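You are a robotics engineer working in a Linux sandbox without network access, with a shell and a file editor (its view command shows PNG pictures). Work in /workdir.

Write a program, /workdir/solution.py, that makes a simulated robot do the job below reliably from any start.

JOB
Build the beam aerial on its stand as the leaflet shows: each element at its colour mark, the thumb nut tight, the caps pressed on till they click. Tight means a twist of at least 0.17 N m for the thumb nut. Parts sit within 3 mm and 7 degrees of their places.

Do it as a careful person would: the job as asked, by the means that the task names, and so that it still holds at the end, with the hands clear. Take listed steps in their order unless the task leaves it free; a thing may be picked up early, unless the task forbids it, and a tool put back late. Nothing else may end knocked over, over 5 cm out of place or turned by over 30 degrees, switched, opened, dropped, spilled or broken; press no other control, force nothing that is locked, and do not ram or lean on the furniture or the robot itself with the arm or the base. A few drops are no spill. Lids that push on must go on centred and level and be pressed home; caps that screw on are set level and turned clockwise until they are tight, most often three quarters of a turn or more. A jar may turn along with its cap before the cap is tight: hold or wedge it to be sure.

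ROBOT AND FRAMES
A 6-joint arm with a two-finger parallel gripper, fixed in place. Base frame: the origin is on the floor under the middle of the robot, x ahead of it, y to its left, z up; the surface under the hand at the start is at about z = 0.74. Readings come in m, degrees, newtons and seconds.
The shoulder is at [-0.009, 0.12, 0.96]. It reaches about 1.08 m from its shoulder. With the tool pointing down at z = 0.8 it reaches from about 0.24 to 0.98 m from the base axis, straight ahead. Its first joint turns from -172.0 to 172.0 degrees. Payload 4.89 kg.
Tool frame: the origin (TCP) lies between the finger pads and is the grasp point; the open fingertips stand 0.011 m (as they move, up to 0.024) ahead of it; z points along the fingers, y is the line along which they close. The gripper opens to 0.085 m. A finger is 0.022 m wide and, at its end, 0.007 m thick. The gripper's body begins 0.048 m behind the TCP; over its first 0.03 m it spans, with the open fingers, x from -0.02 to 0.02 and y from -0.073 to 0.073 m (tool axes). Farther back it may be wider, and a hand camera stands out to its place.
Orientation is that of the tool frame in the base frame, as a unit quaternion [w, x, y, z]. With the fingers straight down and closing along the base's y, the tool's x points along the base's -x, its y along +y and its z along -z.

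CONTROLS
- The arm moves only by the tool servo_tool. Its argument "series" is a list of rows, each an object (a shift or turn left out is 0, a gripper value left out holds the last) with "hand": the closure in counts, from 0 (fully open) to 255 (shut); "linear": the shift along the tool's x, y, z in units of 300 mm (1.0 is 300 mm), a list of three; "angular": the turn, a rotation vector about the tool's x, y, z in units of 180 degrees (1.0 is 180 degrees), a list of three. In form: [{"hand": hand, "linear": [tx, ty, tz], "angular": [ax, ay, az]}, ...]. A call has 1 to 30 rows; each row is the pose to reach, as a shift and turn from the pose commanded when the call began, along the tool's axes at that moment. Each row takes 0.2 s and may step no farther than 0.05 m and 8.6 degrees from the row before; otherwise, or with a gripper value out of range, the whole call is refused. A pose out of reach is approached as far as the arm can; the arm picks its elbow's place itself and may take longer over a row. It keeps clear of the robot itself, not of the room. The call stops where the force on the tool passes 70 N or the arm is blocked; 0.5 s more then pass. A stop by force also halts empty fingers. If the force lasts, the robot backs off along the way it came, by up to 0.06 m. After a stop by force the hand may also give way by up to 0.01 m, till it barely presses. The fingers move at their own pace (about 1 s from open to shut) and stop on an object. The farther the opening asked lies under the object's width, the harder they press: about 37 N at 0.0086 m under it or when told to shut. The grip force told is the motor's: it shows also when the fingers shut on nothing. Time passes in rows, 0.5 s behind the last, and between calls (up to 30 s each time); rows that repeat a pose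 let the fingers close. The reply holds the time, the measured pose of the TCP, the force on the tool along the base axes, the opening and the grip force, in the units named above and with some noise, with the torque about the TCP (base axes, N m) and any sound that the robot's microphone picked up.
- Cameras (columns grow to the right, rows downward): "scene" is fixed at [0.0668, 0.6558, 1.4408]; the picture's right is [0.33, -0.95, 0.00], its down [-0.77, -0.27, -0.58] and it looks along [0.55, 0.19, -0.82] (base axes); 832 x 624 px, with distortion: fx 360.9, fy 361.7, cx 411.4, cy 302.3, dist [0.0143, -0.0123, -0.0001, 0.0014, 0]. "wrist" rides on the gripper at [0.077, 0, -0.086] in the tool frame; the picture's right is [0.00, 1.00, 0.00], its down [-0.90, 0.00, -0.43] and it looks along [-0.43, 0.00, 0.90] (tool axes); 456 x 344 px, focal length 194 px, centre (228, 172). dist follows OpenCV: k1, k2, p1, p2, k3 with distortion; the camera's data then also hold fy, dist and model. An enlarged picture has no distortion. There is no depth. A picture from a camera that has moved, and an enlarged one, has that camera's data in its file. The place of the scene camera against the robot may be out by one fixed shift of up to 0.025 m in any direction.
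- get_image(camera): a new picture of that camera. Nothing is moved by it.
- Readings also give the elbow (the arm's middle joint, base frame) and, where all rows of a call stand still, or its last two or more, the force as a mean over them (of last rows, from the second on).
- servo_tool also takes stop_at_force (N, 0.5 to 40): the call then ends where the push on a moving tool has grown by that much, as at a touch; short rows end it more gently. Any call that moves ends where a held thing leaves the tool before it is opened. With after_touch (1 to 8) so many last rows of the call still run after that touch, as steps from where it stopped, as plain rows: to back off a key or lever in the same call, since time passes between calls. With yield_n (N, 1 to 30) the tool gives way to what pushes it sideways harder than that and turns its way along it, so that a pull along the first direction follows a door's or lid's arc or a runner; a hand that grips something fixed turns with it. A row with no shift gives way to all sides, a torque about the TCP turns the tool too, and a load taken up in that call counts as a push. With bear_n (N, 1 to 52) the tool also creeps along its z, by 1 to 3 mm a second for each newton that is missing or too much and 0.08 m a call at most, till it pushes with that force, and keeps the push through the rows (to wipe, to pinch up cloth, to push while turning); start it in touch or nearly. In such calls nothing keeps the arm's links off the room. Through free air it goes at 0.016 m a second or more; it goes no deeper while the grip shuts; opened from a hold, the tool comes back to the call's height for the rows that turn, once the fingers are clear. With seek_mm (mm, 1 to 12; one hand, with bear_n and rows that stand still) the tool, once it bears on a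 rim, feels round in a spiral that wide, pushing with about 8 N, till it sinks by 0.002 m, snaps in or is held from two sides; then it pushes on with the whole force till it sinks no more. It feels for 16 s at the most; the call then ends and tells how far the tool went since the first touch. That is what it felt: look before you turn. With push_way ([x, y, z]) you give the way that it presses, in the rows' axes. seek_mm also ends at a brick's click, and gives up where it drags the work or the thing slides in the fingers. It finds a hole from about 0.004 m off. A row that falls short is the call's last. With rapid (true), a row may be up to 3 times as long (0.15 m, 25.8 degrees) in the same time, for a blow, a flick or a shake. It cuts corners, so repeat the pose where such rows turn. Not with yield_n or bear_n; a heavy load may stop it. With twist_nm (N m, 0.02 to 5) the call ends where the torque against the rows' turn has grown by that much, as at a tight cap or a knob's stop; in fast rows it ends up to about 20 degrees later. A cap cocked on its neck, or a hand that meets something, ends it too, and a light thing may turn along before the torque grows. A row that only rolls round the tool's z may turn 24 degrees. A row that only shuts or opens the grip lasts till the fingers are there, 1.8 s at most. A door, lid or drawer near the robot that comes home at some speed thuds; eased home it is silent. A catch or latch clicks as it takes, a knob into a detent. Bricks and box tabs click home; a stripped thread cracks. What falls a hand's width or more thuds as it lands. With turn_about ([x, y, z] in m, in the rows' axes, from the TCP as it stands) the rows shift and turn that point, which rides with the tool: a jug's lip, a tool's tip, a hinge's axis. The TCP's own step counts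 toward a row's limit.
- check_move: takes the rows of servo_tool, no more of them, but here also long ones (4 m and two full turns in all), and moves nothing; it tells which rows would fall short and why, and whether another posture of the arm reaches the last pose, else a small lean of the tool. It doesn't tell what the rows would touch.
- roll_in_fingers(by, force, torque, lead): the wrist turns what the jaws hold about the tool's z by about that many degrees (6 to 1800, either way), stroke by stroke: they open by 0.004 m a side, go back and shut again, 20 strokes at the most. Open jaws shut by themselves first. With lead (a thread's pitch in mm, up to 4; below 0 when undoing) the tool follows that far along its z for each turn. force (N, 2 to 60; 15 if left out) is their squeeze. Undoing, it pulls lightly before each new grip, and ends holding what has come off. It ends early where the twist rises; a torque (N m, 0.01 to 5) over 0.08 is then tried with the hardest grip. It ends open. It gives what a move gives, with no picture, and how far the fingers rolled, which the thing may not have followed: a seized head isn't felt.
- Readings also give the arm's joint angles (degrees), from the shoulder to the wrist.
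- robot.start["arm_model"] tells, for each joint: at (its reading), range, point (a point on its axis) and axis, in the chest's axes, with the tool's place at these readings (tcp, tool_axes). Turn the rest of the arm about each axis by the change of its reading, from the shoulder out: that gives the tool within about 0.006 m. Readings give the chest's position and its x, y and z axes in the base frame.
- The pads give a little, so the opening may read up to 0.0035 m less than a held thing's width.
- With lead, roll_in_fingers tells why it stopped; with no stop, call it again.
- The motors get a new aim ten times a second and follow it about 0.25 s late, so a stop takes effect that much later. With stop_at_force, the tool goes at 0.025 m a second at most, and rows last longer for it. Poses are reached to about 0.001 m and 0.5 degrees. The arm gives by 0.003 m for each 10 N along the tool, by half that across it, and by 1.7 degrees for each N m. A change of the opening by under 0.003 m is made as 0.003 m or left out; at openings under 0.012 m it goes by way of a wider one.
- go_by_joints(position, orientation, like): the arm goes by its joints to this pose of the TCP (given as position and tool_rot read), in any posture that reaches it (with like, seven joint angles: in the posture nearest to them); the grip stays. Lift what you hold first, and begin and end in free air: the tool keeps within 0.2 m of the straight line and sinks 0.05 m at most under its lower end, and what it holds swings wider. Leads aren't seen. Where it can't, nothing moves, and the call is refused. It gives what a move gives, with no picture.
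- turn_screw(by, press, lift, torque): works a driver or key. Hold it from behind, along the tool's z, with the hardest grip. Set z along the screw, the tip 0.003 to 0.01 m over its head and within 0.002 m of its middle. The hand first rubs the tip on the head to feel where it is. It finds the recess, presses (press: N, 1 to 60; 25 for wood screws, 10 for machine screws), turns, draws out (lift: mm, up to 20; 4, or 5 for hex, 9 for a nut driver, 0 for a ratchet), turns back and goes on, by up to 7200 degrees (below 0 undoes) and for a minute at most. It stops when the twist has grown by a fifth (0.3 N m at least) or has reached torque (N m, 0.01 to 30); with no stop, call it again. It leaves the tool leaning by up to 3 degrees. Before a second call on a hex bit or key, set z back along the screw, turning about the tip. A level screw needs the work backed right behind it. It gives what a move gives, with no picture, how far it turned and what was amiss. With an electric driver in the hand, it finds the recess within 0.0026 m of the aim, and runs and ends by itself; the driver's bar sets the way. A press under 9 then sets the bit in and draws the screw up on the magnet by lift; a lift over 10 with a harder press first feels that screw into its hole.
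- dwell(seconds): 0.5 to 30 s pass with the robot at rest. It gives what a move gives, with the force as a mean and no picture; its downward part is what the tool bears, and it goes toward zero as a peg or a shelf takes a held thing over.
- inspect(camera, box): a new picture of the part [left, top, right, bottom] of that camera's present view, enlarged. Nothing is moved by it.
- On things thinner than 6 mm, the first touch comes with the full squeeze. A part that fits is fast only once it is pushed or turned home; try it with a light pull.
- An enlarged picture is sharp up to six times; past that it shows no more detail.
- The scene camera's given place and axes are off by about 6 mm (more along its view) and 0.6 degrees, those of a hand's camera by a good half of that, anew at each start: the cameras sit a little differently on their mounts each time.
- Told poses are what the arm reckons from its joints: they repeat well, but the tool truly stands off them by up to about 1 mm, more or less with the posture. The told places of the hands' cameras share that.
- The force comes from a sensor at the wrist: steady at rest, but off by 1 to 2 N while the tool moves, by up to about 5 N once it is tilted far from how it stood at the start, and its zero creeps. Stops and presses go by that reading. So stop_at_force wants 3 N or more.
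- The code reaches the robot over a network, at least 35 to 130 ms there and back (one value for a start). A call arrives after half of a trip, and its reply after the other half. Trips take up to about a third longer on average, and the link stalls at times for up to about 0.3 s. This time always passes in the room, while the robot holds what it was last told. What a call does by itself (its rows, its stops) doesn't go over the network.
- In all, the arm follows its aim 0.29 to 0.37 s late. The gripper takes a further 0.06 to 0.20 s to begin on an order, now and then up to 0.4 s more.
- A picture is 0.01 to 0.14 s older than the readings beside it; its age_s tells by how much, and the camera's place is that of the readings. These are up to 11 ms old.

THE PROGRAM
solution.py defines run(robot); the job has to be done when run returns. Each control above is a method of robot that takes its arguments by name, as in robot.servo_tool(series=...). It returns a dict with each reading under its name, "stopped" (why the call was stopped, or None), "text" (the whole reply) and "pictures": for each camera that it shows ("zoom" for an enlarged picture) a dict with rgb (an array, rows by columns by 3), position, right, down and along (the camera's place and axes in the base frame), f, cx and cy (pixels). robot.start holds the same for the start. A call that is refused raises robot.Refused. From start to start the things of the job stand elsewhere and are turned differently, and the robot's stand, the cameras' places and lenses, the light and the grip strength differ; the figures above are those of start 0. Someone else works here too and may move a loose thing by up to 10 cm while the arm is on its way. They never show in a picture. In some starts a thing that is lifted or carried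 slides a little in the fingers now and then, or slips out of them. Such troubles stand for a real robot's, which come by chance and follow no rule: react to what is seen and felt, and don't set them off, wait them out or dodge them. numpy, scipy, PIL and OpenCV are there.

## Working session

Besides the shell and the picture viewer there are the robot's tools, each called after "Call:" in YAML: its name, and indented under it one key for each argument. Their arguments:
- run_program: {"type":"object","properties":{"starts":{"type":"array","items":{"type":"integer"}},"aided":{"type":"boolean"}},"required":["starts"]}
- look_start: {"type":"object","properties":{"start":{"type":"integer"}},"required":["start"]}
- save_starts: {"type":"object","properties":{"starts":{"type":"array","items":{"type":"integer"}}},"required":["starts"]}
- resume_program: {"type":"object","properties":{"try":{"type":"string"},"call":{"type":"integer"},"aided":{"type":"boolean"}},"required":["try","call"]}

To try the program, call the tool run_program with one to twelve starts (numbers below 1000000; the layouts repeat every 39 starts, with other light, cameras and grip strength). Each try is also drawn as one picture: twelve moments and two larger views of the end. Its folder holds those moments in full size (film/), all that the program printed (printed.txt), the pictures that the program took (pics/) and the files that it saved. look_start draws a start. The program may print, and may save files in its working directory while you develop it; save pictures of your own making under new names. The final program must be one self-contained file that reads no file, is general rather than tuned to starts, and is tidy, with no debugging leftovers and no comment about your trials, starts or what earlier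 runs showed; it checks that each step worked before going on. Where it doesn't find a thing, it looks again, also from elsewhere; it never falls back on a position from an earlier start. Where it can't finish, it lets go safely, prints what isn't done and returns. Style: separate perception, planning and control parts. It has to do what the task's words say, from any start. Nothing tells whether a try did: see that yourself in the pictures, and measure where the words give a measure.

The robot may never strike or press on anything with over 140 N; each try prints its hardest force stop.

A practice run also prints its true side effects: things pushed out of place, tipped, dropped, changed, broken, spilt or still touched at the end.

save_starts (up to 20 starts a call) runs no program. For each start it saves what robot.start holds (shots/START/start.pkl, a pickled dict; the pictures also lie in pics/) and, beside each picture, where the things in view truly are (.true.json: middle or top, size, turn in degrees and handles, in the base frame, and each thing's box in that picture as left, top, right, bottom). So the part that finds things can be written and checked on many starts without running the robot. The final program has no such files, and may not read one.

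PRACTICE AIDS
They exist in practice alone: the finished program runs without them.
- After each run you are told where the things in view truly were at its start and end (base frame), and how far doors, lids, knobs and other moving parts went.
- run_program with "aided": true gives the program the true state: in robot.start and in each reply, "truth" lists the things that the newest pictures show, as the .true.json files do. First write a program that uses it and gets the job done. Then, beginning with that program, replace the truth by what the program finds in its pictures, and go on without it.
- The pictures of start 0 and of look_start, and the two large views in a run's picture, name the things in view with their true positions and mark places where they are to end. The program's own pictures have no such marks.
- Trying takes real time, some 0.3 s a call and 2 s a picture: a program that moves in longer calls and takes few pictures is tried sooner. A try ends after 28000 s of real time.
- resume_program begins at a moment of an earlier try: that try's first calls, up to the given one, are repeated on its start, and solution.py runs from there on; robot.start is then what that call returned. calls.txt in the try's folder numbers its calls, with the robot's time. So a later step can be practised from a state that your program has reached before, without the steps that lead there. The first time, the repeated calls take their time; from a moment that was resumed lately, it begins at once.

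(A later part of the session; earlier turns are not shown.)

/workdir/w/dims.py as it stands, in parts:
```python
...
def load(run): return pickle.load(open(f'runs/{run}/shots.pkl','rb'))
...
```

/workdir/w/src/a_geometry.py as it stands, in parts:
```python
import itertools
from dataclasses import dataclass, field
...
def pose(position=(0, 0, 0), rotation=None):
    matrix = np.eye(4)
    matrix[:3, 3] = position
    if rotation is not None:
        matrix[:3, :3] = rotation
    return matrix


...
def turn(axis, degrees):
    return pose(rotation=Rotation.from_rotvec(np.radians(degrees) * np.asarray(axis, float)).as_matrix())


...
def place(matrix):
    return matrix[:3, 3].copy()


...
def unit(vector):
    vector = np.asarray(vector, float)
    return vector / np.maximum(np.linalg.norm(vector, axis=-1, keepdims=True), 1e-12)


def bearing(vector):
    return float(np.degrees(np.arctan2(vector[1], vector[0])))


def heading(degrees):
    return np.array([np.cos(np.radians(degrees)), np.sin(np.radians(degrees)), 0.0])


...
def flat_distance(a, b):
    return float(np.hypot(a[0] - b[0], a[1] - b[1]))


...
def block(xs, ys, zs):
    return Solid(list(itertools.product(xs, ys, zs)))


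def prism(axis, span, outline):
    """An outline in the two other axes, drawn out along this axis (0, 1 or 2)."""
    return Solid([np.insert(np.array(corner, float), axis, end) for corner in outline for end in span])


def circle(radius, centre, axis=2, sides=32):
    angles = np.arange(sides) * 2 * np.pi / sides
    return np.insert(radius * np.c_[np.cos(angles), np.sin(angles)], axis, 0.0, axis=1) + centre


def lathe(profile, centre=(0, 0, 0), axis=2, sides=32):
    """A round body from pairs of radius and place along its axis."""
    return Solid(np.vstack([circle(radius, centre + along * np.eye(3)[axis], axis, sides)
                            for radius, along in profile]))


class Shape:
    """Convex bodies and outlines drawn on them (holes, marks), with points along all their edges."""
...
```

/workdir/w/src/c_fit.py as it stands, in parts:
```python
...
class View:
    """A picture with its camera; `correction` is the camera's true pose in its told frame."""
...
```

```bash
cd /workdir; cat w/src/c_fit.py; cat w/base.py; cat w/dims.py
```

```text
# =============================================================================
# Perception 1: pictures, and fitting a known shape to the edges in them
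# =============================================================================

class View:
    """A picture with its camera; `correction` is the camera's true pose in its told frame."""

    def __init__(self, picture, correction=np.eye(4)):
        self.rgb = np.ascontiguousarray(picture["rgb"])
        self.focal = float(picture["f"])
        self.centre = np.array([picture["cx"], picture["cy"]], float) - 0.5
        self.size = np.array(self.rgb.shape[1::-1])
        left, _, right = np.linalg.svd(np.array([picture["right"], picture["down"], picture["along"]]).T)
        self.told = pose(picture["position"], left @ right)
        self.pose = self.told @ correction
        self._slopes = {}

    @property
    def eye(self):
        return place(self.pose)

    def pixels(self, in_camera):
        return in_camera[..., :2] / np.maximum(in_camera[..., 2:], 1e-3) * self.focal + self.centre

    def project(self, points):
        return self.pixels(apply(inverse(self.pose), points))

    def covers(self, pixels, border=0.0):
        return ((pixels >= border) & (pixels <= self.size - 1 - border)).all(axis=-1)

    def on_level(self, pixels, height):
        """Where the rays of these pixels meet the level plane at this height."""
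        flat = (np.asarray(pixels, float) - self.centre) / self.focal
        rays = np.concatenate([flat, np.ones_like(flat[..., :1])], axis=-1) @ self.pose[:3, :3].T
        return self.eye + rays * (height - self.eye[2]) / np.minimum(rays[..., 2:], -1e-3)

    def slopes(self, blur):
        """Colour gradients (along columns, along rows), evened out between dark and bright parts."""
        if blur not in self._slopes:
            smooth = cv2.GaussianBlur(16 * np.sqrt(self.rgb.astype(np.float32) + 8), (0, 0), blur)
            self._slopes[blur] = [cv2.Sobel(smooth, cv2.CV_32F, *order, scale=blur / 8) for order in ((1, 0), (0, 1))]
        return self._slopes[blur]

    def edge_strength(self, pixels, normals, blur):
        across, down = (sample(slope, pixels) for slope in self.slopes(blur))
        along_normal = np.linalg.norm(across * normals[..., :1] + down * normals[..., 1:], axis=-1)
        along_edge = np.linalg.norm(down * normals[..., :1] - across * normals[..., 1:], axis=-1)
        return np.maximum(along_normal - 0.7 * along_edge, 0.0)


def sample(image, pixels):
    """The image's values at an array of pixels; zero outside it."""
    flat = np.asarray(pixels, np.float32).reshape(-1, 2)
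    padded = np.resize(flat, (-(-max(len(flat), 1) // 1024), 1024, 2))
    values = cv2.remap(image, padded, None, cv2.INTER_LINEAR)
    return values.reshape(-1, *image.shape[2:])[:len(flat)].reshape(*np.shape(pixels)[:-1], *image.shape[2:])


@dataclass
class Sight:
    """A shape in one view. `screens` are (shape, pose) pairs that may stand before it."""
    view: View
    shape: Shape
    screens: list = field(default_factory=list)

    def edges(self, in_camera, limit=900):
        """Visible edge points of the shape, with their pixels and their normals in the picture."""
        index = self.shape.seen_from(place(inverse(in_camera)))
        points = apply(in_camera, self.shape.points[index])
        shown = (points[:, 2] > 0.02) & self.view.covers(self.view.pixels(points), 3)
        for screen, where in self.screens:
            relative = inverse(where) @ self.view.pose
            shown[shown] = ~screen.hides(apply(relative, points[shown]), place(relative))
        index, points = index[shown], points[shown]
        if len(index) > limit:
            some = np.linspace(0, len(index) - 1, limit).astype(int)
            index, points = index[some], points[some]
        pixels = self.view.pixels(points)
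        ahead = self.view.pixels(points + 0.1 * MM * self.shape.tangents[index] @ in_camera[:3, :3].T)
        return self.shape.points[index], pixels, unit(ahead - pixels)[:, ::-1] * (1, -1)

    def match(self, in_camera, reach):
        """For each visible edge point, the likeliest picture edge within `reach` pixels across it."""
        points, pixels, normals = self.edges(in_camera)
        steps = np.arange(-np.ceil(reach) - 1, np.ceil(reach) + 1.1, 0.5)
        spots = pixels[:, None] + steps[:, None] * normals[:, None]
        strength = self.view.edge_strength(spots, normals[:, None], 1.0)
        middle = strength[:, 1:-1]
        peaks = np.where((middle >= strength[:, :-2]) & (middle > strength[:, 2:]), middle, 0.0)
        liking = np.sqrt(np.minimum(peaks, 30.0)) * np.exp(-0.5 * (steps[1:-1] / (0.7 * reach)) ** 2)
        rows, best = np.arange(len(points)), liking.argmax(axis=1)
        before, top, after = (strength[rows, best + k] for k in range(3))
        offsets = steps[best + 1] + 0.25 * (before - after) / np.minimum(before - 2 * top + after, -1e-6)
        trust = np.clip((peaks[rows, best] - 2.0) / 6.0, 0.0, 1.0)
        offsets = np.where(trust > 0, offsets, 0.0)
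        return points, pixels + offsets[:, None] * normals, normals, trust


def fit_edges(sights, poses_in_camera, guess, leeway, reaches=(8, 5, 3, 2, 2)):
    """Adjusts parameters till the shapes' edges lie on the pictures' edges.

    `poses_in_camera` turns the parameters into one pose for each sight, and `leeway` tells how far
    each of them is expected to stray from the guess. Gives the parameters, and for each sight the
    share of its edge points that the picture bears out.
    """
    guess, leeway = np.array(guess, float), np.array(leeway, float)
    values, matches = guess.copy(), []

    def misses(trial):
        return [((sight.view.pixels(apply(where, points)) - targets) * normals).sum(axis=1)
                for sight, where, (points, targets, normals, _) in zip(sights, poses_in_camera(trial), matches)]

    for reach in reaches:
        matches = [sight.match(where, reach) for sight, where in zip(sights, poses_in_camera(values))]
        trust = np.concatenate([match[3] for match in matches])
        miss = np.concatenate(misses(values))
        slope = np.array([np.concatenate(misses(values + 1e-5 * axis)) - miss for axis in np.eye(len(values))]).T / 1e-5
        step = np.zeros(len(values))
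        for softness in (0.6, 0.4, 0.3, 0.3):
            weight = 0.05 * trust / (1 + ((miss + slope @ step) / (softness * reach)) ** 2) ** 2
            normal = slope.T @ (slope * weight[:, None]) + np.diag(leeway ** -2)
            step = -np.linalg.solve(normal, slope.T @ (weight * miss) + (values - guess) / leeway ** 2)
        values = values + step
    support = [float(np.mean(match[3] * (np.abs(miss) < 1.3))) if len(miss) > 10 else 0.0
               for match, miss in zip(matches, misses(values))]
    return values, support


def search_edges(sight, poses, moves, blur=2.0):
    """The best of these poses, each tried with all these shifts (base frame), and its edge score."""
    best = (-1.0, None)
    to_camera = inverse(sight.view.pose)
    for where in poses:
        points, _, normals = sight.edges(to_camera @ where, 250)
        if len(points) < 10:
            continue
        pixels = sight.view.pixels(apply(to_camera @ where, points) + (moves @ to_camera[:3, :3].T)[:, None])
        strength = sight.view.edge_strength(pixels, normals, blur)
        scores = (strength / (strength + 8.0)).mean(axis=1)
        if scores.max() > best[0]:
            best = (float(scores.max()), pose(moves[scores.argmax()]) @ where)
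    return best[1], best[0]


def grid(reach, step, first=X, second=Y):
    """Shifts that fill a square in the plane of two directions."""
    line = np.arange(-round(reach / step), round(reach / step) + 1) * step
    return (line[:, None, None] * first + line[None, :, None] * second).reshape(-1, 3)
import numpy as np, pickle, time, cv2
from scipy.spatial.transform import Rotation as Rot
def q2R(q): return Rot.from_quat([q[1],q[2],q[3],q[0]]).as_matrix()
def down(yaw,tilt=0,tilt_dir=0):
    # tool x (camera side) points to azimuth yaw
    c,s=np.cos(np.radians(yaw)),np.sin(np.radians(yaw))
    R=np.array([[c,s,0],[s,-c,0],[0,0,-1.]])
    a=np.radians(tilt_dir)
    return Rot.from_rotvec(np.radians(tilt)*np.array([np.sin(a),-np.cos(a),0])).as_matrix()@R
class A:
    def __init__(s,robot):
        s.r=robot; s.last=robot.start; s.shots=[]; s.upd(robot.start)
    def upd(s,r):
        s.last=r
        if 'position' in r:
            s.p=np.array(r['position']); s.R=q2R(r['tool_rot'])
        return r
    def move(s,p,R=None,hand=None,step=0.04,**kw):
        R=s.R if R is None else R
        while True:
            d=s.R.T@(np.array(p)-s.p); w=Rot.from_matrix(s.R.T@R).as_rotvec()
            n=max(1,int(np.ceil(max(np.linalg.norm(d)/step,np.degrees(np.linalg.norm(w))/8))))
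            rows=[dict(linear=list(d*k/n/0.3),angular=list(w*k/n/np.pi)) for k in range(1,min(n,30)+1)]
            if hand is not None:
                for r in rows: r['hand']=hand
            t=time.time()
            r=s.upd(s.r.servo_tool(series=rows,**kw))
            pass
            if n<=30 or r['stopped']: return r
    def zoom(s,P,half,tag=''):
        cam=s.p+s.R@[0.077,0,-0.086]; ax=s.R@np.array([[0,1,0],[-.903,0,-.43],[-.43,0,.903]]).T
        c=ax.T@(np.array(P)-cam); u=228+194*c[0]/c[2]; v=172+194*c[1]/c[2]; h=194*half/c[2]
        box=[int(max(0,u-h*1.325)),int(max(0,v-h)),int(min(456,u+h*1.325)),int(min(344,v+h))]
        t=time.time()
        r=s.r.inspect(camera='wrist',box=box)

        s.shots.append(dict(tag=tag,pic=r['pictures']['zoom'],p=s.p,R=s.R,P=P))
        return r
    def view(s,P,yaw,dist,half,tag,tilt=0):
        R=down(yaw,tilt,yaw+180)
        al=R@[-.43,0,.903]
        p=np.array(P)-dist*al-R@[0.077,0,-0.086]
        s.move(p,R)
        s.zoom(P,half,tag)
for f in ('a_geometry','c_fit'): exec(open(f'/workdir/w/src/{f}.py').read())
import pickle,sys
from scipy.spatial import cKDTree
def overlay(v,shape,T,sc=2,screens=()):
    im=cv2.resize(v.rgb[:,:,::-1],None,fx=sc,fy=sc,interpolation=cv2.INTER_CUBIC)
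    s=Sight(v,shape,list(screens)); C=inverse(v.pose)@T
    pts,tg,n,tr=s.match(C,2); px=v.pixels(apply(C,pts)); m=np.abs(((px-tg)*n).sum(1))
    for u,ok in zip(px,(tr>0.3)&(m<1.3)): cv2.circle(im,tuple(np.round((u+0.5)*sc-0.5).astype(int).tolist()),1,(0,255,0) if ok else (0,0,255),-1)
    return im
def tile(ims,n,name='w/v.png'):
    ims=list(ims)
    while len(ims)%n: ims.append(np.zeros_like(ims[0]))
    cv2.imwrite(name,np.vstack([np.hstack(ims[i:i+n]) for i in range(0,len(ims),n)]))
def stand(d):
    g=type('D',(),d)
    S=[block((-g.px,g.px),(-g.py,g.py),(0,g.pz)),lathe([(g.post,g.pz),(g.post,g.h0)]),block((-g.hx,g.hx),(-g.hy,g.hy),(g.h0,g.h1)),
       lathe([(g.sr,g.h1),(g.sr,g.st-g.sc),(g.sr2,g.st)],sides=24),lathe([(g.lr,g.h1),(g.lr,g.lt-g.lc),(g.lr2,g.lt)],(g.lx,0,0),sides=24)]
    for s in (1,-1): S.append(prism(0,(-g.wx,g.wx),[(s*g.wi,g.h1),(s*g.wo,g.h1),(s*g.wo,g.wt),(s*g.wi2,g.wt),(s*g.wi,g.wt-g.wc)]))
    O=[(circle(g.scr,(a*g.sx,b*g.sy,g.pz+0.3)),Z) for a in (1,-1) for b in (1,-1)]
    return Shape(S,O,1.2)
D={'stand':dict(px=48,py=38,pz=5,post=13,h0=54,h1=62,hx=31,hy=16,sr=3.2,st=92,sc=1,sr2=2.3,lr=2.5,lt=71,lc=1.5,lr2=1.4,lx=22.5,wx=27,wi=10.6,wo=15.5,wt=70,wi2=12.6,wc=2,scr=4.2,sx=39,sy=29)}
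def saddle(d):
    g=type('D',(),d)
    S=[block((-g.x,g.x),(-g.y,g.y),(g.z0,g.z1))]
    for s in (1,-1):
        S.append(prism(0,(-g.x,g.x),[(s*g.li,g.z0),(s*g.y,g.z0),(s*g.y,0),(s*g.li2,0),(s*g.li,g.lc)]))
        S.append(prism(1,(-g.y,g.y),[(s*g.wi,g.z1),(s*g.x,g.z1),(s*g.x,g.z2),(s*g.wi2,g.z2),(s*g.wi,g.z2-g.wc)]))
    return Shape(S,[(circle(g.r,(0,0,g.z1)),Z)],0.5)
D['saddle']=dict(x=13,y=15.5,z0=6,z1=12,z2=20,li=10.5,li2=12,lc=2,wi=7.5,wi2=9.3,wc=2,r=3)
def nut(d):
    g=type('D',(),d)
    return Shape([lathe([(g.rb,0),(g.rb,g.z0)]),lathe([(g.r,g.z0),(g.r,g.z1)])],[(circle(g.rh,(0,0,g.z1)),Z)],0.5)
D['nut']=dict(rb=7,z0=3,z1=15,r=11.2,rh=3.3)
def cap(d):
    g=type('D',(),d)
    return Shape([lathe([(g.r,0),(g.r,g.z0),(g.r2,g.z1)])],[],0.5)
D['cap']=dict(r=8.4,z0=14,r2=6.4,z1=17)
def el(d):
    g=type('D',(),d)
    return Shape([block((-g.x,g.x),(-g.y,g.y),(0,g.z)),lathe([(g.r,-g.L),(g.r,g.L)],(0,0,g.zc),1)],[(circle(g.rh,(0,0,g.z)),Z)],0.7)
D['el']=dict(x=7,y=15,z=14,r=4,zc=7,L=70.5,rh=3)
def boom(d):
    g=type('D',(),d); xs=[g.p0,g.p1,g.p2,g.p3,g.p4]
    S=[block((g.x0,g.x1),(-g.y,g.y),(0,g.z))]+[lathe([(g.r,g.z),(g.r,g.t-g.c),(g.r2,g.t)],(x,0,0),sides=20) for x in xs]
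    O=[(circle(g.h0,(0,0,g.z)),Z),(circle(g.h1,(g.lx,0,g.z)),Z)]
    O+=[([(x+a,b*g.my,g.z) for a,b in ((g.m0,1),(g.m1,1),(g.m1,-1),(g.m0,-1))],Z) for x in xs]
    return Shape(S,O,1.0)
D['boom']=dict(x0=-178,x1=160,y=10,z=20,p0=-154,p1=-87,p2=-43,p3=48,p4=137,r=2.5,t=48,c=1.5,r2=1.5,h0=3.6,h1=3,lx=22,m0=15.5,m1=20.5,my=9.5)
B=dict(stand=stand,saddle=saddle,nut=nut,cap=cap,el=el,boom=boom)
T0=dict(stand=shift(.4174,.5205,.74)@turn(Z,-44.8),saddle=shift(.65,.289,.74)@turn(Z,-33),nut=shift(.549,.302,.74),cap=shift(.584,.487,.74),el=shift(.185,.6,.74)@turn(Z,-73),boom=shift(.381,.453,.74)@turn(Z,-12)@shift(0.009))
def load(run): return pickle.load(open(f'runs/{run}/shots.pkl','rb'))
def each_view(tag,shape,shots,corr,T,reach=0.006):
    out=[]
    for s in shots:
        if s['tag']!=tag: continue
        v=View(s['pic'],corr); si=Sight(v,shape)
        W,sc=search_edges(si,[T],grid(reach,0.0005))
        out.append((v,W,sc))
    return out
def fit_dims(tag,d,groups,free,reaches=(6,4,3,2,2),full=False):
    # groups: list of (view,T); each view has its own free 3-dof shift (+ small rotation)
    for reach in reaches:
        shape=B[tag](d); tree=cKDTree(np.c_[shape.points,shape.first*0,shape.second*0][:,:3])
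        disp=[]
        for k in free:
            s2=B[tag]({**d,k:d[k]+0.02})
            key=lambda s:np.c_[s.points/MM,(s.first+s.second)*3,np.abs(s.tangents)*3]
            dd,j=cKDTree(key(s2)).query(key(shape)); e=s2.points[j]-shape.points
            e-=shape.tangents*(e*shape.tangents).sum(1,keepdims=True); e[np.linalg.norm(e,axis=1)>0.06*MM]=0
            disp.append(e/0.02)
        disp=np.array(disp); n=len(free); N=n+6*len(groups); H=np.zeros((N,N)); b=np.zeros(N); rs=[]
        for gi,g in enumerate(groups):
            v,T=g[0],g[1]; C=inverse(v.pose)@T
            pts,tg,nr,tr=Sight(v,shape,g[3] if len(g)>3 else []).match(C,reach); idx=tree.query(pts)[1]
            res=lambda P,C:((v.pixels(apply(C,P))-tg)*nr).sum(1)
            r=res(pts,C); J=np.array([res(pts+disp[i][idx]*0.01,C)-r for i in range(n)]).reshape(n,-1).T/0.01
            J2=np.array([res(pts,C@screw(1e-5*a))-r for a in np.eye(6)]).T/1e-5
            w=tr/(1+(r/(0.4*reach))**2)**2; JJ=np.c_[J,J2]; ii=np.r_[np.arange(n),n+6*gi+np.arange(6)]
            H[np.ix_(ii,ii)]+=JJ.T@(JJ*w[:,None]); b[ii]+=JJ.T@(w*r); rs.append(np.mean(tr*(np.abs(r)<1.3)))
            pw=20/np.array([3e-4]*3+[2e-3]*3)**2; e=inverse(g[2])@T; H[ii[n:],ii[n:]]+=pw; b[ii[n:]]+=pw*np.r_[place(e),rotation_vector(e)]
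        H[np.arange(n),np.arange(n)]+=50
        st=-np.linalg.solve(H,b); d={**d,**{k:round(d[k]+st[i],3) for i,k in enumerate(free)}}
        groups=[(g[0],g[1]@screw(st[n+6*i:n+6*i+6]))+tuple(g[2:]) for i,g in enumerate(groups)]
    print(tag,{k:float(round(v,2)) for k,v in d.items()},'support',np.round(np.mean(rs),2))
    return d,groups
def joint(tag,d,free,sights,posefn,x,sig,reaches=(8,6,4,3,2,2),x0=None):
    x=np.array(x,float); x0=x.copy() if x0 is None else x0; sig=np.array(sig)
    for reach in reaches:
        shape=B[tag](d); tree=cKDTree(shape.points); disp=[]
        key=lambda s:np.c_[s.points/MM,(s.first+s.second)*3,np.abs(s.tangents)*3]
        for k in free:
            s2=B[tag]({**d,k:d[k]+0.02})
            dd,j=cKDTree(key(s2)).query(key(shape)); e=s2.points[j]-shape.points
            e-=shape.tangents*(e*shape.tangents).sum(1,keepdims=True); e[np.linalg.norm(e,axis=1)>0.06*MM]=0
            disp.append(e/0.02)
        n=len(free); N=n+len(x); H=np.zeros((N,N)); b=np.zeros(N); rs=[]; rr=[]
        Cs=posefn(x); dC=[posefn(x+1e-5*a) for a in np.eye(len(x))]
        for gi,(v,scr) in enumerate(sights):
            C=Cs[gi]; pts,tg,nr,tr=Sight(v,shape,scr).match(C,reach)
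            if len(pts)<10: rs.append(0); continue
            idx=tree.query(pts)[1]
            res=lambda P,C:((v.pixels(apply(C,P))-tg)*nr).sum(1)
            r=res(pts,C); J=np.array([res(pts+disp[i][idx]*0.01,C)-r for i in range(n)]).reshape(n,len(r)).T/0.01
            J2=np.array([res(pts,c[gi])-r if not np.array_equal(c[gi],C) else 0*r for c in dC]).T/1e-5
            w=0.05*tr/(1+(r/(0.4*reach))**2)**2; JJ=np.c_[J,J2]
            H+=JJ.T@(JJ*w[:,None]); b+=JJ.T@(w*r); rs.append(np.mean(tr*(np.abs(r)<1.3))); rr.append(np.median(np.abs(r[tr>0.5])))
        H[np.arange(N),np.arange(N)]+=np.r_[np.full(n,2.),sig**-2]; b[n:]+=(x-x0)/sig**2
        st=-np.linalg.solve(H,b); d={**d,**{k:round(d[k]+st[i],3) for i,k in enumerate(free)}}; x=x+st[n:]
    print(tag,{k:float(round(v,2)) for k,v in d.items()},'support',np.round(np.mean(rs),2),'res',np.round(np.mean(rr),2))
    return d,x,rs
```

```bash
cd /workdir; cat solution.py; ls start0/pics; cat start0/pics/000_wrist.true.json 2>/dev/null | head -50; cat w/t8.py | head -80
```

```text
import numpy as np, pickle, time, cv2
from scipy.spatial.transform import Rotation as Rot
def q2R(q): return Rot.from_quat([q[1],q[2],q[3],q[0]]).as_matrix()
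def down(yaw,tilt=0,tilt_dir=0):
    # tool x (camera side) points to azimuth yaw
    c,s=np.cos(np.radians(yaw)),np.sin(np.radians(yaw))
    R=np.array([[c,s,0],[s,-c,0],[0,0,-1.]])
    a=np.radians(tilt_dir)
    return Rot.from_rotvec(np.radians(tilt)*np.array([np.sin(a),-np.cos(a),0])).as_matrix()@R
class A:
    def __init__(s,robot):
        s.r=robot; s.last=robot.start; s.shots=[]; s.upd(robot.start)
    def upd(s,r):
        s.last=r
        if 'position' in r:
            s.p=np.array(r['position']); s.R=q2R(r['tool_rot'])
        return r
    def move(s,p,R=None,hand=None,step=0.04,**kw):
        R=s.R if R is None else R
        while True:
            d=s.R.T@(np.array(p)-s.p); w=Rot.from_matrix(s.R.T@R).as_rotvec()
            n=max(1,int(np.ceil(max(np.linalg.norm(d)/step,np.degrees(np.linalg.norm(w))/8))))
            rows=[dict(linear=list(d*k/n/0.3),angular=list(w*k/n/np.pi)) for k in range(1,min(n,30)+1)]
            if hand is not None:
                for r in rows: r['hand']=hand
            t=time.time()
            r=s.upd(s.r.servo_tool(series=rows,**kw))
            pass
            if n<=30 or r['stopped']: return r
    def zoom(s,P,half,tag=''):
        cam=s.p+s.R@[0.077,0,-0.086]; ax=s.R@np.array([[0,1,0],[-.903,0,-.43],[-.43,0,.903]]).T
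        c=ax.T@(np.array(P)-cam); u=228+194*c[0]/c[2]; v=172+194*c[1]/c[2]; h=194*half/c[2]
        box=[int(max(0,u-h*1.325)),int(max(0,v-h)),int(min(456,u+h*1.325)),int(min(344,v+h))]
        t=time.time()
        r=s.r.inspect(camera='wrist',box=box)

        s.shots.append(dict(tag=tag,pic=r['pictures']['zoom'],p=s.p,R=s.R,P=P))
        return r
    def view(s,P,yaw,dist,half,tag,tilt=0):
        R=down(yaw,tilt,yaw+180)
        al=R@[-.43,0,.903]
        p=np.array(P)-dist*al-R@[0.077,0,-0.086]
        s.move(p,R)
        s.zoom(P,half,tag)
def run(robot):
    a=A(robot)
    def shot(tag,cam='wrist'):
        r=robot.get_image(camera=cam); a.shots.append(dict(tag=tag,pic=r['pictures'][cam],p=a.p,R=a.R,op=a.last['opening']))
    th=robot.start['truth']; th=th['things'] if isinstance(th,dict) else th
    c=np.mean([t['centre'] for t in th],0); az=np.degrees(np.arctan2(c[1],c[0]-0.06))
    az0=np.degrees(np.arctan2(a.p[1],a.p[0]-0.06))
    def at(az,r,z,tilt):
        a.move([0.06+r*np.cos(np.radians(az)),r*np.sin(np.radians(az)),z],down(az+180,tilt,az))
    at(az0,0.5,1.22,20); shot('first')
    at(az,0.5,1.22,20); shot('second')
    for d in (-25,0,25):
        at(az+d,0.72,1.12,-5); shot('near')
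    sc=robot.start['pictures']['scene']
    if abs(sc['position'][1]+0.6226)<0.001:
        def szoom(P,half,tag):
            d=np.array(P)-sc['position']; z=d@sc['along']; u=sc['cx']+sc['f']*(d@sc['right'])/z; v=sc['cy']+sc['f']*(d@sc['down'])/z; h=sc['f']*half/z
            r=robot.inspect(camera='scene',box=[int(max(0,u-h*1.33)),int(max(0,v-h)),int(min(832,u+h*1.33)),int(min(624,v+h))])
            a.shots.append(dict(tag=tag,pic=r['pictures']['zoom'],p=a.p,R=a.R,op=a.last['opening']))
        at(0,0.6,1.2,0)
        for yaw,h in ((247,0),(247,170),(157,170)):
            a.move([0.66,-0.05,1.22],down(yaw),hand=h); a.upd(robot.dwell(seconds=1)); szoom(a.p+[0,0,0.1],0.16,'grip')
    pickle.dump(a.shots,open('shots.pkl','wb'))
000_scene.json
000_scene.png
000_wrist.json
000_wrist.png
exec(open('/workdir/w/dims.py').read())
np.set_printoptions(suppress=True,linewidth=150,precision=3)
sh=load('008_start15'); V=[View(s['pic']) for s in sh]
def tri(obs):
    A=np.zeros((3,3));b=np.zeros(3)
    for v,uv in obs:
        d=unit(v.on_level(np.array(uv,float),0.7)-v.eye);M=np.eye(3)-np.outer(d,d);A+=M;b+=M@v.eye
    return np.linalg.solve(A,b)
v=V[1]
bl=v.on_level([634-456,837-688],.74); br=v.on_level([754-456,836-688],.74); print(bl,br,np.linalg.norm(bl-br))
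F=pose((bl+br)/2)@turn(Z,bearing(bl-br))
print('top',apply(inverse(F),tri([(V[0],(96,920-688)),(V[1],(630-456,928-688)),(V[3],(1499-1368,1011-688))])))
print('table',apply(inverse(F),V[2].on_level(np.array([[1000-912,762-688],[1130-912,976-688]]),.74)),apply(inverse(F),V[0].on_level(np.array([[440,777-688]]),.74)))
import json
def J(f):
    d=json.load(open(f+'.json')); d['rgb']=cv2.imread(f+'.png')[:,:,::-1]; return View(d)
z=J('runs/003_start0/pics/001_zoom')
bl=z.on_level([306,609],.74); br=z.on_level([683,351],.74); F=pose((bl+br)/2)@turn(Z,bearing(br-bl)); print(np.linalg.norm(bl-br),apply(inverse(F),z.on_level([179,442],.74)))
G=inverse(F)@z.pose; w=np.linalg.norm(bl-br)/2
for uv,x in (((141,255),-w),((625,19),w)):
    d=G[:3,:3]@np.r_[(np.array(uv)-z.centre)/z.focal,1]; print(place(G)+d*(x-G[0,3])/d[0])
tile([cv2.resize(V[i].rgb[130:280,250:456,::-1],None,fx=4,fy=4,interpolation=cv2.INTER_CUBIC) for i in (0,1)]+[cv2.resize(V[4].rgb[130:280,150:356,::-1],None,fx=4,fy=4,interpolation=cv2.INTER_CUBIC)],3)
```

View /workdir/start0/pics/000_scene.png

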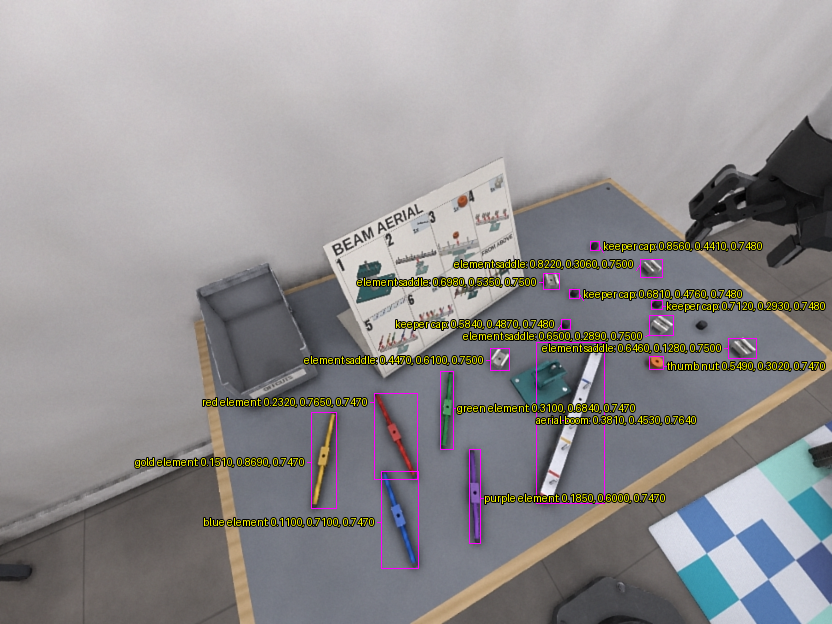

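```bash
cd /workdir; ls runs/003_start0/pics runs/004_start0/pics | head -40; python -c "
import pickle
t=pickle.load(open('w/allth.pkl','rb'))
print(type(t)); 
k=list(t)[0] if isinstance(t,dict) else 0
print(t[k] if not isinstance(t[k],list) else t[k][:3])
s=pickle.load(open('shots/0/start.pkl','rb')); print(s.keys()); print(s['arm_model']); print(s['text'][:1500])
"
```

```text
runs/003_start0/pics:
000_scene.json
000_scene.png
000_wrist.json
000_wrist.png
001_zoom.json
001_zoom.png
002_zoom.json
002_zoom.png
003_zoom.json
003_zoom.png
004_zoom.json
004_zoom.png
005_zoom.json
005_zoom.png
006_zoom.json
006_zoom.png
007_zoom.json
007_zoom.png
008_zoom.json
008_zoom.png
009_zoom.json
009_zoom.png
010_zoom.json
010_zoom.png
011_zoom.json
011_zoom.png

runs/004_start0/pics:
000_scene.json
000_scene.png
000_wrist.json
000_wrist.png
003_zoom.json
003_zoom.png
006_zoom.json
006_zoom.png
008_zoom.json
008_zoom.png
011_zoom.json
<class 'dict'>
[{'name': 'aerial boom', 'centre': [0.381, 0.453, 0.764], 'size': [0.338, 0.02, 0.048], 'yaw': -12.0, 'tilt': 0, 'foot_top_z': [0.74, 0.788], 'box': [536, 342, 604, 503]}, {'name': 'element saddle', 'centre': [0.447, 0.61, 0.75], 'size': [0.026, 0.031, 0.02], 'yaw': -107.0, 'tilt': 0, 'foot_top_z': [0.74, 0.76], 'box': [490, 348, 509, 370]}, {'name': 'red element', 'centre': [0.232, 0.765, 0.747], 'size': [0.014, 0.172, 0.014], 'yaw': -44.0, 'tilt': 0, 'foot_top_z': [0.74, 0.754], 'box': [374, 393, 417, 479]}]
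dict_keys(['stopped', 'text', 'time_s', 'position', 'tool_rot', 'ft_force', 'ft_torque', 'opening', 'grip_force', 'joint angles', 'elbow', 'chest position', 'chest axes', 'pictures', 'arm_model'])
{'at': [29.78, 10.8, 0.0, 82.13, 92.87, 90.01, 29.8], 'range': [[-170.0, 170.0], [-95.0, 112.0], [0.0, 0.0], [2.0, 164.0], [-66.0, 273.0], [-170.0, 170.0], [-175.0, 175.0]], 'point': [[0.06, 0.0, 0.0], [-0.0085, 0.1198, 0.0], [-0.0085, 0.1198, 0.0], [0.1256, 0.0456, 0.4175], [0.4654, 0.2401, 0.3974], [0.4023, 0.3503, 0.3974], [0.489, 0.3999, 0.2973]], 'axis': [[0.0, 0.0, 1.0], [-0.4967, 0.8679, 0.0], [0.0, 0.0, 0.0], [-0.4967, 0.8679, 0.0], [0.4967, -0.8679, 0.0], [-0.8679, -0.4967, 0.001], [-0.0008, -0.0006, -1.0]], 'slides': [False, False, False, False, False, False, False], 'tcp': [0.4889, 0.3998, 0.1553], 'tool_axes': [[-1.0, 0.0004, 0.0008], [0.0004, 1.0, -0.0006], [-0.0008, -0.0006, -1.0]]}
time_s: 0.0
position: [0.4887, 0.3997, 1.1154]
tool_rot: [0.0, 0.0, 1.0, 0.0]
ft_force: [0.0, 0.0, 0.0]
ft_torque: [0.0, 0.0, 0.0]
opening: 0.0853
grip_force: 0.0
joint angles: [29.8, 10.8, 0.0, 82.1, 92.9, 90.0, 29.8]
elbow: [0.1259, 0.0461, 1.377]
chest position: [0.0, 0.0001, 0.96]
chest axes: [[1.0, 0.0, 0.0], [0.0, 1.0, 0.0], [0.0, 0.0, 1.0]]
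```

View /workdir/runs/003_start0/pics/001_zoom.png

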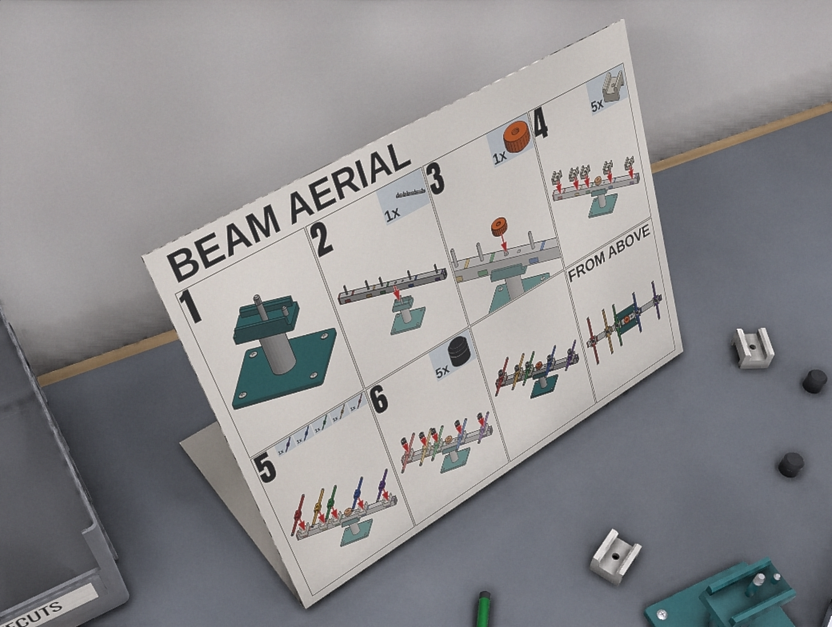

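```bash
cd /workdir; cat > w/src/b_parts.py <<'EOF'


# =============================================================================
# The kit and the hand: shapes in millimetres, each about its hole, underside at zero
# =============================================================================

SIDES = (1, -1)
PINS = (-150, -85, -42, 48, 135)
BOOM_SEAT, BOOM_TOP, STUD_TOP, PIN_TOP = 64, 84, 92, 112    # heights over the table
SADDLE_SEAT, ELEMENT_SEAT, CAP_SEAT = 76, 88, 102
MARK = (14.5, 19.5)                                         # a colour mark's span, from its pin
HUES = {"red": 0, "gold": 43, "green": 135, "blue": 220, "purple": 278, "orange": 20, "teal": 185}
ELEMENT_LENGTHS = {"red": 172, "gold": 163, "green": 153, "blue": 147, "purple": 141}


def peg(radius, foot, top, x=0.0):
    return lathe([(radius, foot), (radius, top - 1.3), (radius - 1, top)], (x, 0, 0), sides=20)


def hole(radius, height, x=0.0, y=0.0, normal=Z):
    return circle(radius, (x, y, height)), normal


STAND = Shape(
    [block((-48, 48), (-38, 38), (0, 6)), lathe([(12.5, 6), (12.5, 56)]), block((-30, 30), (-15.4, 15.4), (56, 64)),
     peg(3, BOOM_SEAT, STUD_TOP), peg(2.45, BOOM_SEAT, 73, 22)]
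    + [prism(0, (-26, 26), [(s * 10.4, 64), (s * 15.4, 64), (s * 15.4, 72), (s * 12.2, 72), (s * 10.4, 70)])
       for s in SIDES],
    [hole(4, 6.3, a * 38, b * 28) for a in SIDES for b in SIDES], spacing=1.2)

LEAFLET = Shape([prism(0, (-211, 211), [(0, 0), (152, 262), (154, 261), (2, 0)])], spacing=6.0)
LEAFLET_FOOT = block((-211, 211), (0, 195), (0, 3))


@dataclass(frozen=True)
class Grip:
    """Where the pads take a part (millimetres, in the part's frame)."""
    width: float
    centre: tuple           # the point that the pads' ends close on
    across: float           # bearing of the line along which they close
    floor: float            # no corner of a pad may go below this height


@dataclass(eq=False)
class Kind:
    """A sort of part. `twins` are the turns about its hole that leave it looking the same."""
    name: str
    colour: str
    shape: Shape
    grips: list
    twins: tuple


ROUND = tuple(range(0, 360, 15))

BOOM = Kind("boom", "white", Shape(
    [block((-176, 162), (-10, 10), (0, 20))] + [peg(2.5, 20, 48, x) for x in PINS],
    [hole(3.4, 20), hole(2.9, 20, 22)]
    + [([(x + MARK[a], b * 9.5, 20) for a, b in ((0, 1), (1, 1), (1, -1), (0, -1))], Z) for x in PINS], spacing=1.0),
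    [Grip(20, (x, 0, 14), across, 9.5) for x in (-7, -60, 70) for across in (90, 270)], (0,))

NUT = Kind("thumb nut", "orange", Shape(
    [lathe([(7, 0), (7, 4.1)]), lathe([(11.8, 4.1), (11.8, 14.6)])],
    [hole(3.24, 14.6), hole(3.24, 0, normal=-Z)], spacing=0.5),
    [Grip(23, (0, 0, 8), 90, 3.5)], ROUND)

SADDLE = Kind("saddle", "white", Shape(
    [block((-13, 13), (-15.5, 15.5), (8, 12))]
    + [prism(0, (-13, 13), [(s * 10.4, 8), (s * 15.5, 8), (s * 15.5, 0), (s * 12, 0), (s * 10.4, 1.9)]) for s in SIDES]
    + [prism(1, (-15.5, 15.5), [(s * 7.4, 12), (s * 13, 12), (s * 13, 20), (s * 9.2, 20), (s * 7.4, 18)]) for s in SIDES],
    [hole(3, 12), hole(3, 8, normal=-Z)], spacing=0.5),
    [Grip(31, (0, 0, 9), 90, 4), Grip(26, (0, 0, 14), 0, 9.5)], (0, 180))

ELEMENTS = {colour: Kind(f"{colour} element", colour, Shape(
    [block((-7, 7), (-15, 15), (0, 14)), lathe([(3.8, -length / 2), (3.8, length / 2)], (0, 0, 7), axis=1)],
    [hole(3, 14)], spacing=0.7),
    [Grip(14, (0, 0, 9), 0, 5)], (0, 180)) for colour, length in ELEMENT_LENGTHS.items()}

CAP = Kind("cap", "black", Shape([lathe([(8.5, 0), (8.5, 13.75), (6.5, 16.4)])], spacing=0.5),
           [Grip(17, (0, 0, 8), 90, 3.5)], ROUND)

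KIT = {BOOM: 1, **{kind: 1 for kind in ELEMENTS.values()}, NUT: 1, SADDLE: 5, CAP: 5}


@dataclass(eq=False)
class Part:
    kind: Kind
    pose: np.ndarray
    mounted: bool = False


def fingertips(opening):
    """How far the fingertips stand ahead of the tool's origin at this opening (millimetres)."""
    return np.sqrt(57.5 ** 2 - (opening / 2 - 5.7) ** 2) - 33.5


@functools.lru_cache(maxsize=None)
def fingers(opening):
    tip, inner = fingertips(opening), opening / 2
    pieces = [(11, 0, 6.6, 37.5, 0), (7.5, 6.6, 13.5, 38, 6), (14, 0, 32, 58, 37)]
    return [block((-half, half), (s * (inner + near), s * (inner + far)), (tip - top, tip - end))
            for half, near, far, top, end in pieces for s in SIDES]


HAND_BODY = [block((-20, 20), (-73, 73), (-100, -48)), block((-20, 20), (-45, 45), (-48, -36)),
             block((-40, 40), (-40, 40), (-290, -78)), block((-55, 99), (-15, 15), (-122, -81))]
EOF
sed -i 's/^import itertools/import functools\nimport itertools/' w/src/a_geometry.py
python - <<'EOF'
import time
t=time.time()
for f in ('a_geometry','b_parts','c_fit'): exec(open(f'/workdir/w/src/{f}.py').read())
print(time.time()-t, len(BOOM.shape.points), len(SADDLE.shape.points))
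import pickle
np.set_printoptions(suppress=True,precision=4,linewidth=150)
for s in (0,1,5,7,26):
    st=pickle.load(open(f'shots/{s}/start.pkl','rb'))
    print(s,st['chest position'],st['arm_model']['point'][0],st['position'],st['tool_rot'],st['joint angles'])
    p=st['pictures']['wrist']; print({k:v for k,v in p.items() if k!='rgb'})
sh=pickle.load(open('runs/007_start39/shots.pkl','rb'))
R=[s['R'].T@View(s['pic']).told[:3,:3] for s in sh]
m=Rotation.from_matrix(R).mean()
print(m.as_matrix(), np.degrees((m.inv()*Rotation.from_matrix(R)).as_rotvec()).std(0))
print(sh[3]['pic'].keys())
EOF
```

```text
1.2668631076812744 5016 1476
0 [0.0, 0.0001, 0.96] [0.06, 0.0, 0.0] [0.4887, 0.3997, 1.1154] [0.0, 0.0, 1.0, 0.0] [29.8, 10.8, 0.0, 82.1, 92.9, 90.0, 29.8]
{'position': array([0.4106, 0.4008, 1.2008]), 'right': array([-0.0002,  1.    , -0.0001]), 'down': array([0.9034, 0.0002, 0.4287]), 'along': array([ 0.4287,  0.    , -0.9034]), 'f': 193.9, 'cx': 228.0, 'cy': 172.0, 'age_s': 0.052}
1 [-0.0001, 0.0001, 0.9599] [0.06, 0.0, 0.0] [0.5357, 0.0653, 1.0351] [-0.001, 0.0, 1.0, 0.0] [-8.4, -2.1, 0.0, 108.0, 105.9, 90.0, -8.4]
{'position': array([0.4609, 0.0656, 1.1205]), 'right': array([ 0.0023,  1.    , -0.0009]), 'down': array([ 0.9023, -0.0017,  0.4311]), 'along': array([ 0.4311, -0.0018, -0.9023]), 'f': 193.9, 'cx': 228.0, 'cy': 172.0, 'age_s': 0.031}
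5 [-0.0001, 0.0001, 0.9601] [0.06, 0.0, 0.0] [0.6311, -0.0009, 1.0607] [0.0, 0.0, 1.0, 0.0] [-13.7, 9.5, 0.0, 91.7, 101.3, 90.0, -13.7]
{'position': array([0.5551, 0.0001, 1.1461]), 'right': array([0.0008, 1.    , 0.001 ]), 'down': array([ 0.9029, -0.0011,  0.4298]), 'along': array([ 0.4298,  0.0006, -0.9029]), 'f': 193.9, 'cx': 228.0, 'cy': 172.0, 'age_s': 0.025}
7 [-0.0, -0.0, 0.9599] [0.06, 0.0, 0.0] [0.3159, 0.5051, 1.0522] [0.001, -0.001, 1.0, 0.0] [49.5, 9.2, 0.0, 93.4, 102.6, 90.1, 49.4]
{'position': array([0.2393, 0.5037, 1.1377]), 'right': array([-0.002 ,  1.    , -0.0002]), 'down': array([0.9021, 0.0019, 0.4313]), 'along': array([ 0.4313,  0.0007, -0.9021]), 'f': 193.9, 'cx': 228.0, 'cy': 172.0, 'age_s': 0.035}
26 [0.0001, -0.0001, 0.9601] [0.06, 0.0, 0.0] [0.0803, 0.5105, 1.0258] [0.0, 0.001, 1.0, -0.001] [72.5, 2.6, 0.0, 104.8, 107.3, 90.0, 72.6]
{'position': array([0.0022, 0.5113, 1.1114]), 'right': array([ 0.0004,  1.    , -0.0005]), 'down': array([ 0.9031, -0.0001,  0.4295]), 'along': array([ 0.4295, -0.0006, -0.9031]), 'f': 193.9, 'cx': 228.0, 'cy': 172.0, 'age_s': 0.075}
[[-0.0008 -0.9029 -0.4299]
 [ 1.     -0.0008 -0.0002]
 [-0.0001 -0.4299  0.9029]] [0.0484 0.0513 0.0496]
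dict_keys(['position', 'right', 'down', 'along', 'f', 'cx', 'cy', 'age_s', 'rgb'])
```

```bash
cd /workdir; cat > w/src/e_planning.py <<'EOF'


# =============================================================================
# Planning: reach, clearance, grasps and paths
# =============================================================================

class Kinematics:
    """The arm's build, read from the robot's own model, and its posture for a pose of the tool."""

    def __init__(self, start):
        model = start["arm_model"]
        points = np.array(model["point"]) + start["chest position"]
        axes = np.array(model["axis"])
        self.base = points[0]
        self.upper_arm = np.linalg.norm(np.cross(points[3] - points[1], axes[1]))
        self.forearm = np.linalg.norm(np.cross(points[4] - points[3], axes[1]))
        self.side_step = (points[5] - points[0]) @ axes[1]
        self.wrist_link = abs((points[6] - points[5]) @ axes[5])
        self.hand_length = (np.array(model["tcp"]) + start["chest position"] - points[5]) @ axes[6]
        self.roll_limit = model["range"][6][1] - 4

    def wrist(self, position, axis):
        """The wrist's centre, the elbow's axis and the way from the wrist back along its last link."""
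        centre = position - self.hand_length * axis
        slant = np.arcsin(min(1.0, self.side_step / flat_distance(centre, self.base)))
        left = heading(bearing(centre - self.base) - np.degrees(slant) + 90)
        return centre, left, unit(np.cross(left, axis))

    def roll(self, tool):
        """The last joint's angle; at zero the camera is on the robot's side of the hand."""
        back = self.wrist(place(tool), tool[:3, 2])[2]
        return float(np.degrees(np.arctan2(np.cross(back, tool[:3, 0]) @ tool[:3, 2], back @ tool[:3, 0])))

    def tool(self, position, axis, roll):
        back = self.wrist(position, axis)[2]
        return pose(position, np.c_[back, np.cross(axis, back), axis]) @ turn(Z, roll)

    def links(self, tool):
        """Boxes round the wrist and the forearm, or None where the arm can't take this pose."""
        centre, left, back = self.wrist(place(tool), tool[:3, 2])
        bend = centre + self.wrist_link * back
        end = bend - self.side_step * left
        span = np.linalg.norm(end - self.base)
        if not 0.2 < span < self.upper_arm + self.forearm - 0.012 or abs(self.roll(tool)) > self.roll_limit:
            return None
        outward = (end - self.base) / span
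        along = (span ** 2 + self.upper_arm ** 2 - self.forearm ** 2) / (2 * span)
        elbow = self.base + along * outward + np.sqrt(self.upper_arm ** 2 - along ** 2) * np.cross(outward, left)
        return Boxes.join([Boxes.bar(centre, bend, left, 0.05), Boxes.bar(bend, end, back, 0.05),
                           Boxes.bar(end, elbow, left, 0.055)])
EOF
python - <<'EOF'
import pickle,cv2,numpy as np
ims=[]
for s in (3,1,15,22):
    sh=pickle.load(open(f'runs/008_start{s}/shots.pkl','rb'))
    ims.append(np.hstack([sh[i]['pic']['rgb'][:,:,::-1] for i in (1,2,3,4)]))
cv2.imwrite('w/v.png',np.vstack(ims))
EOF
```

```text
(no output)
```

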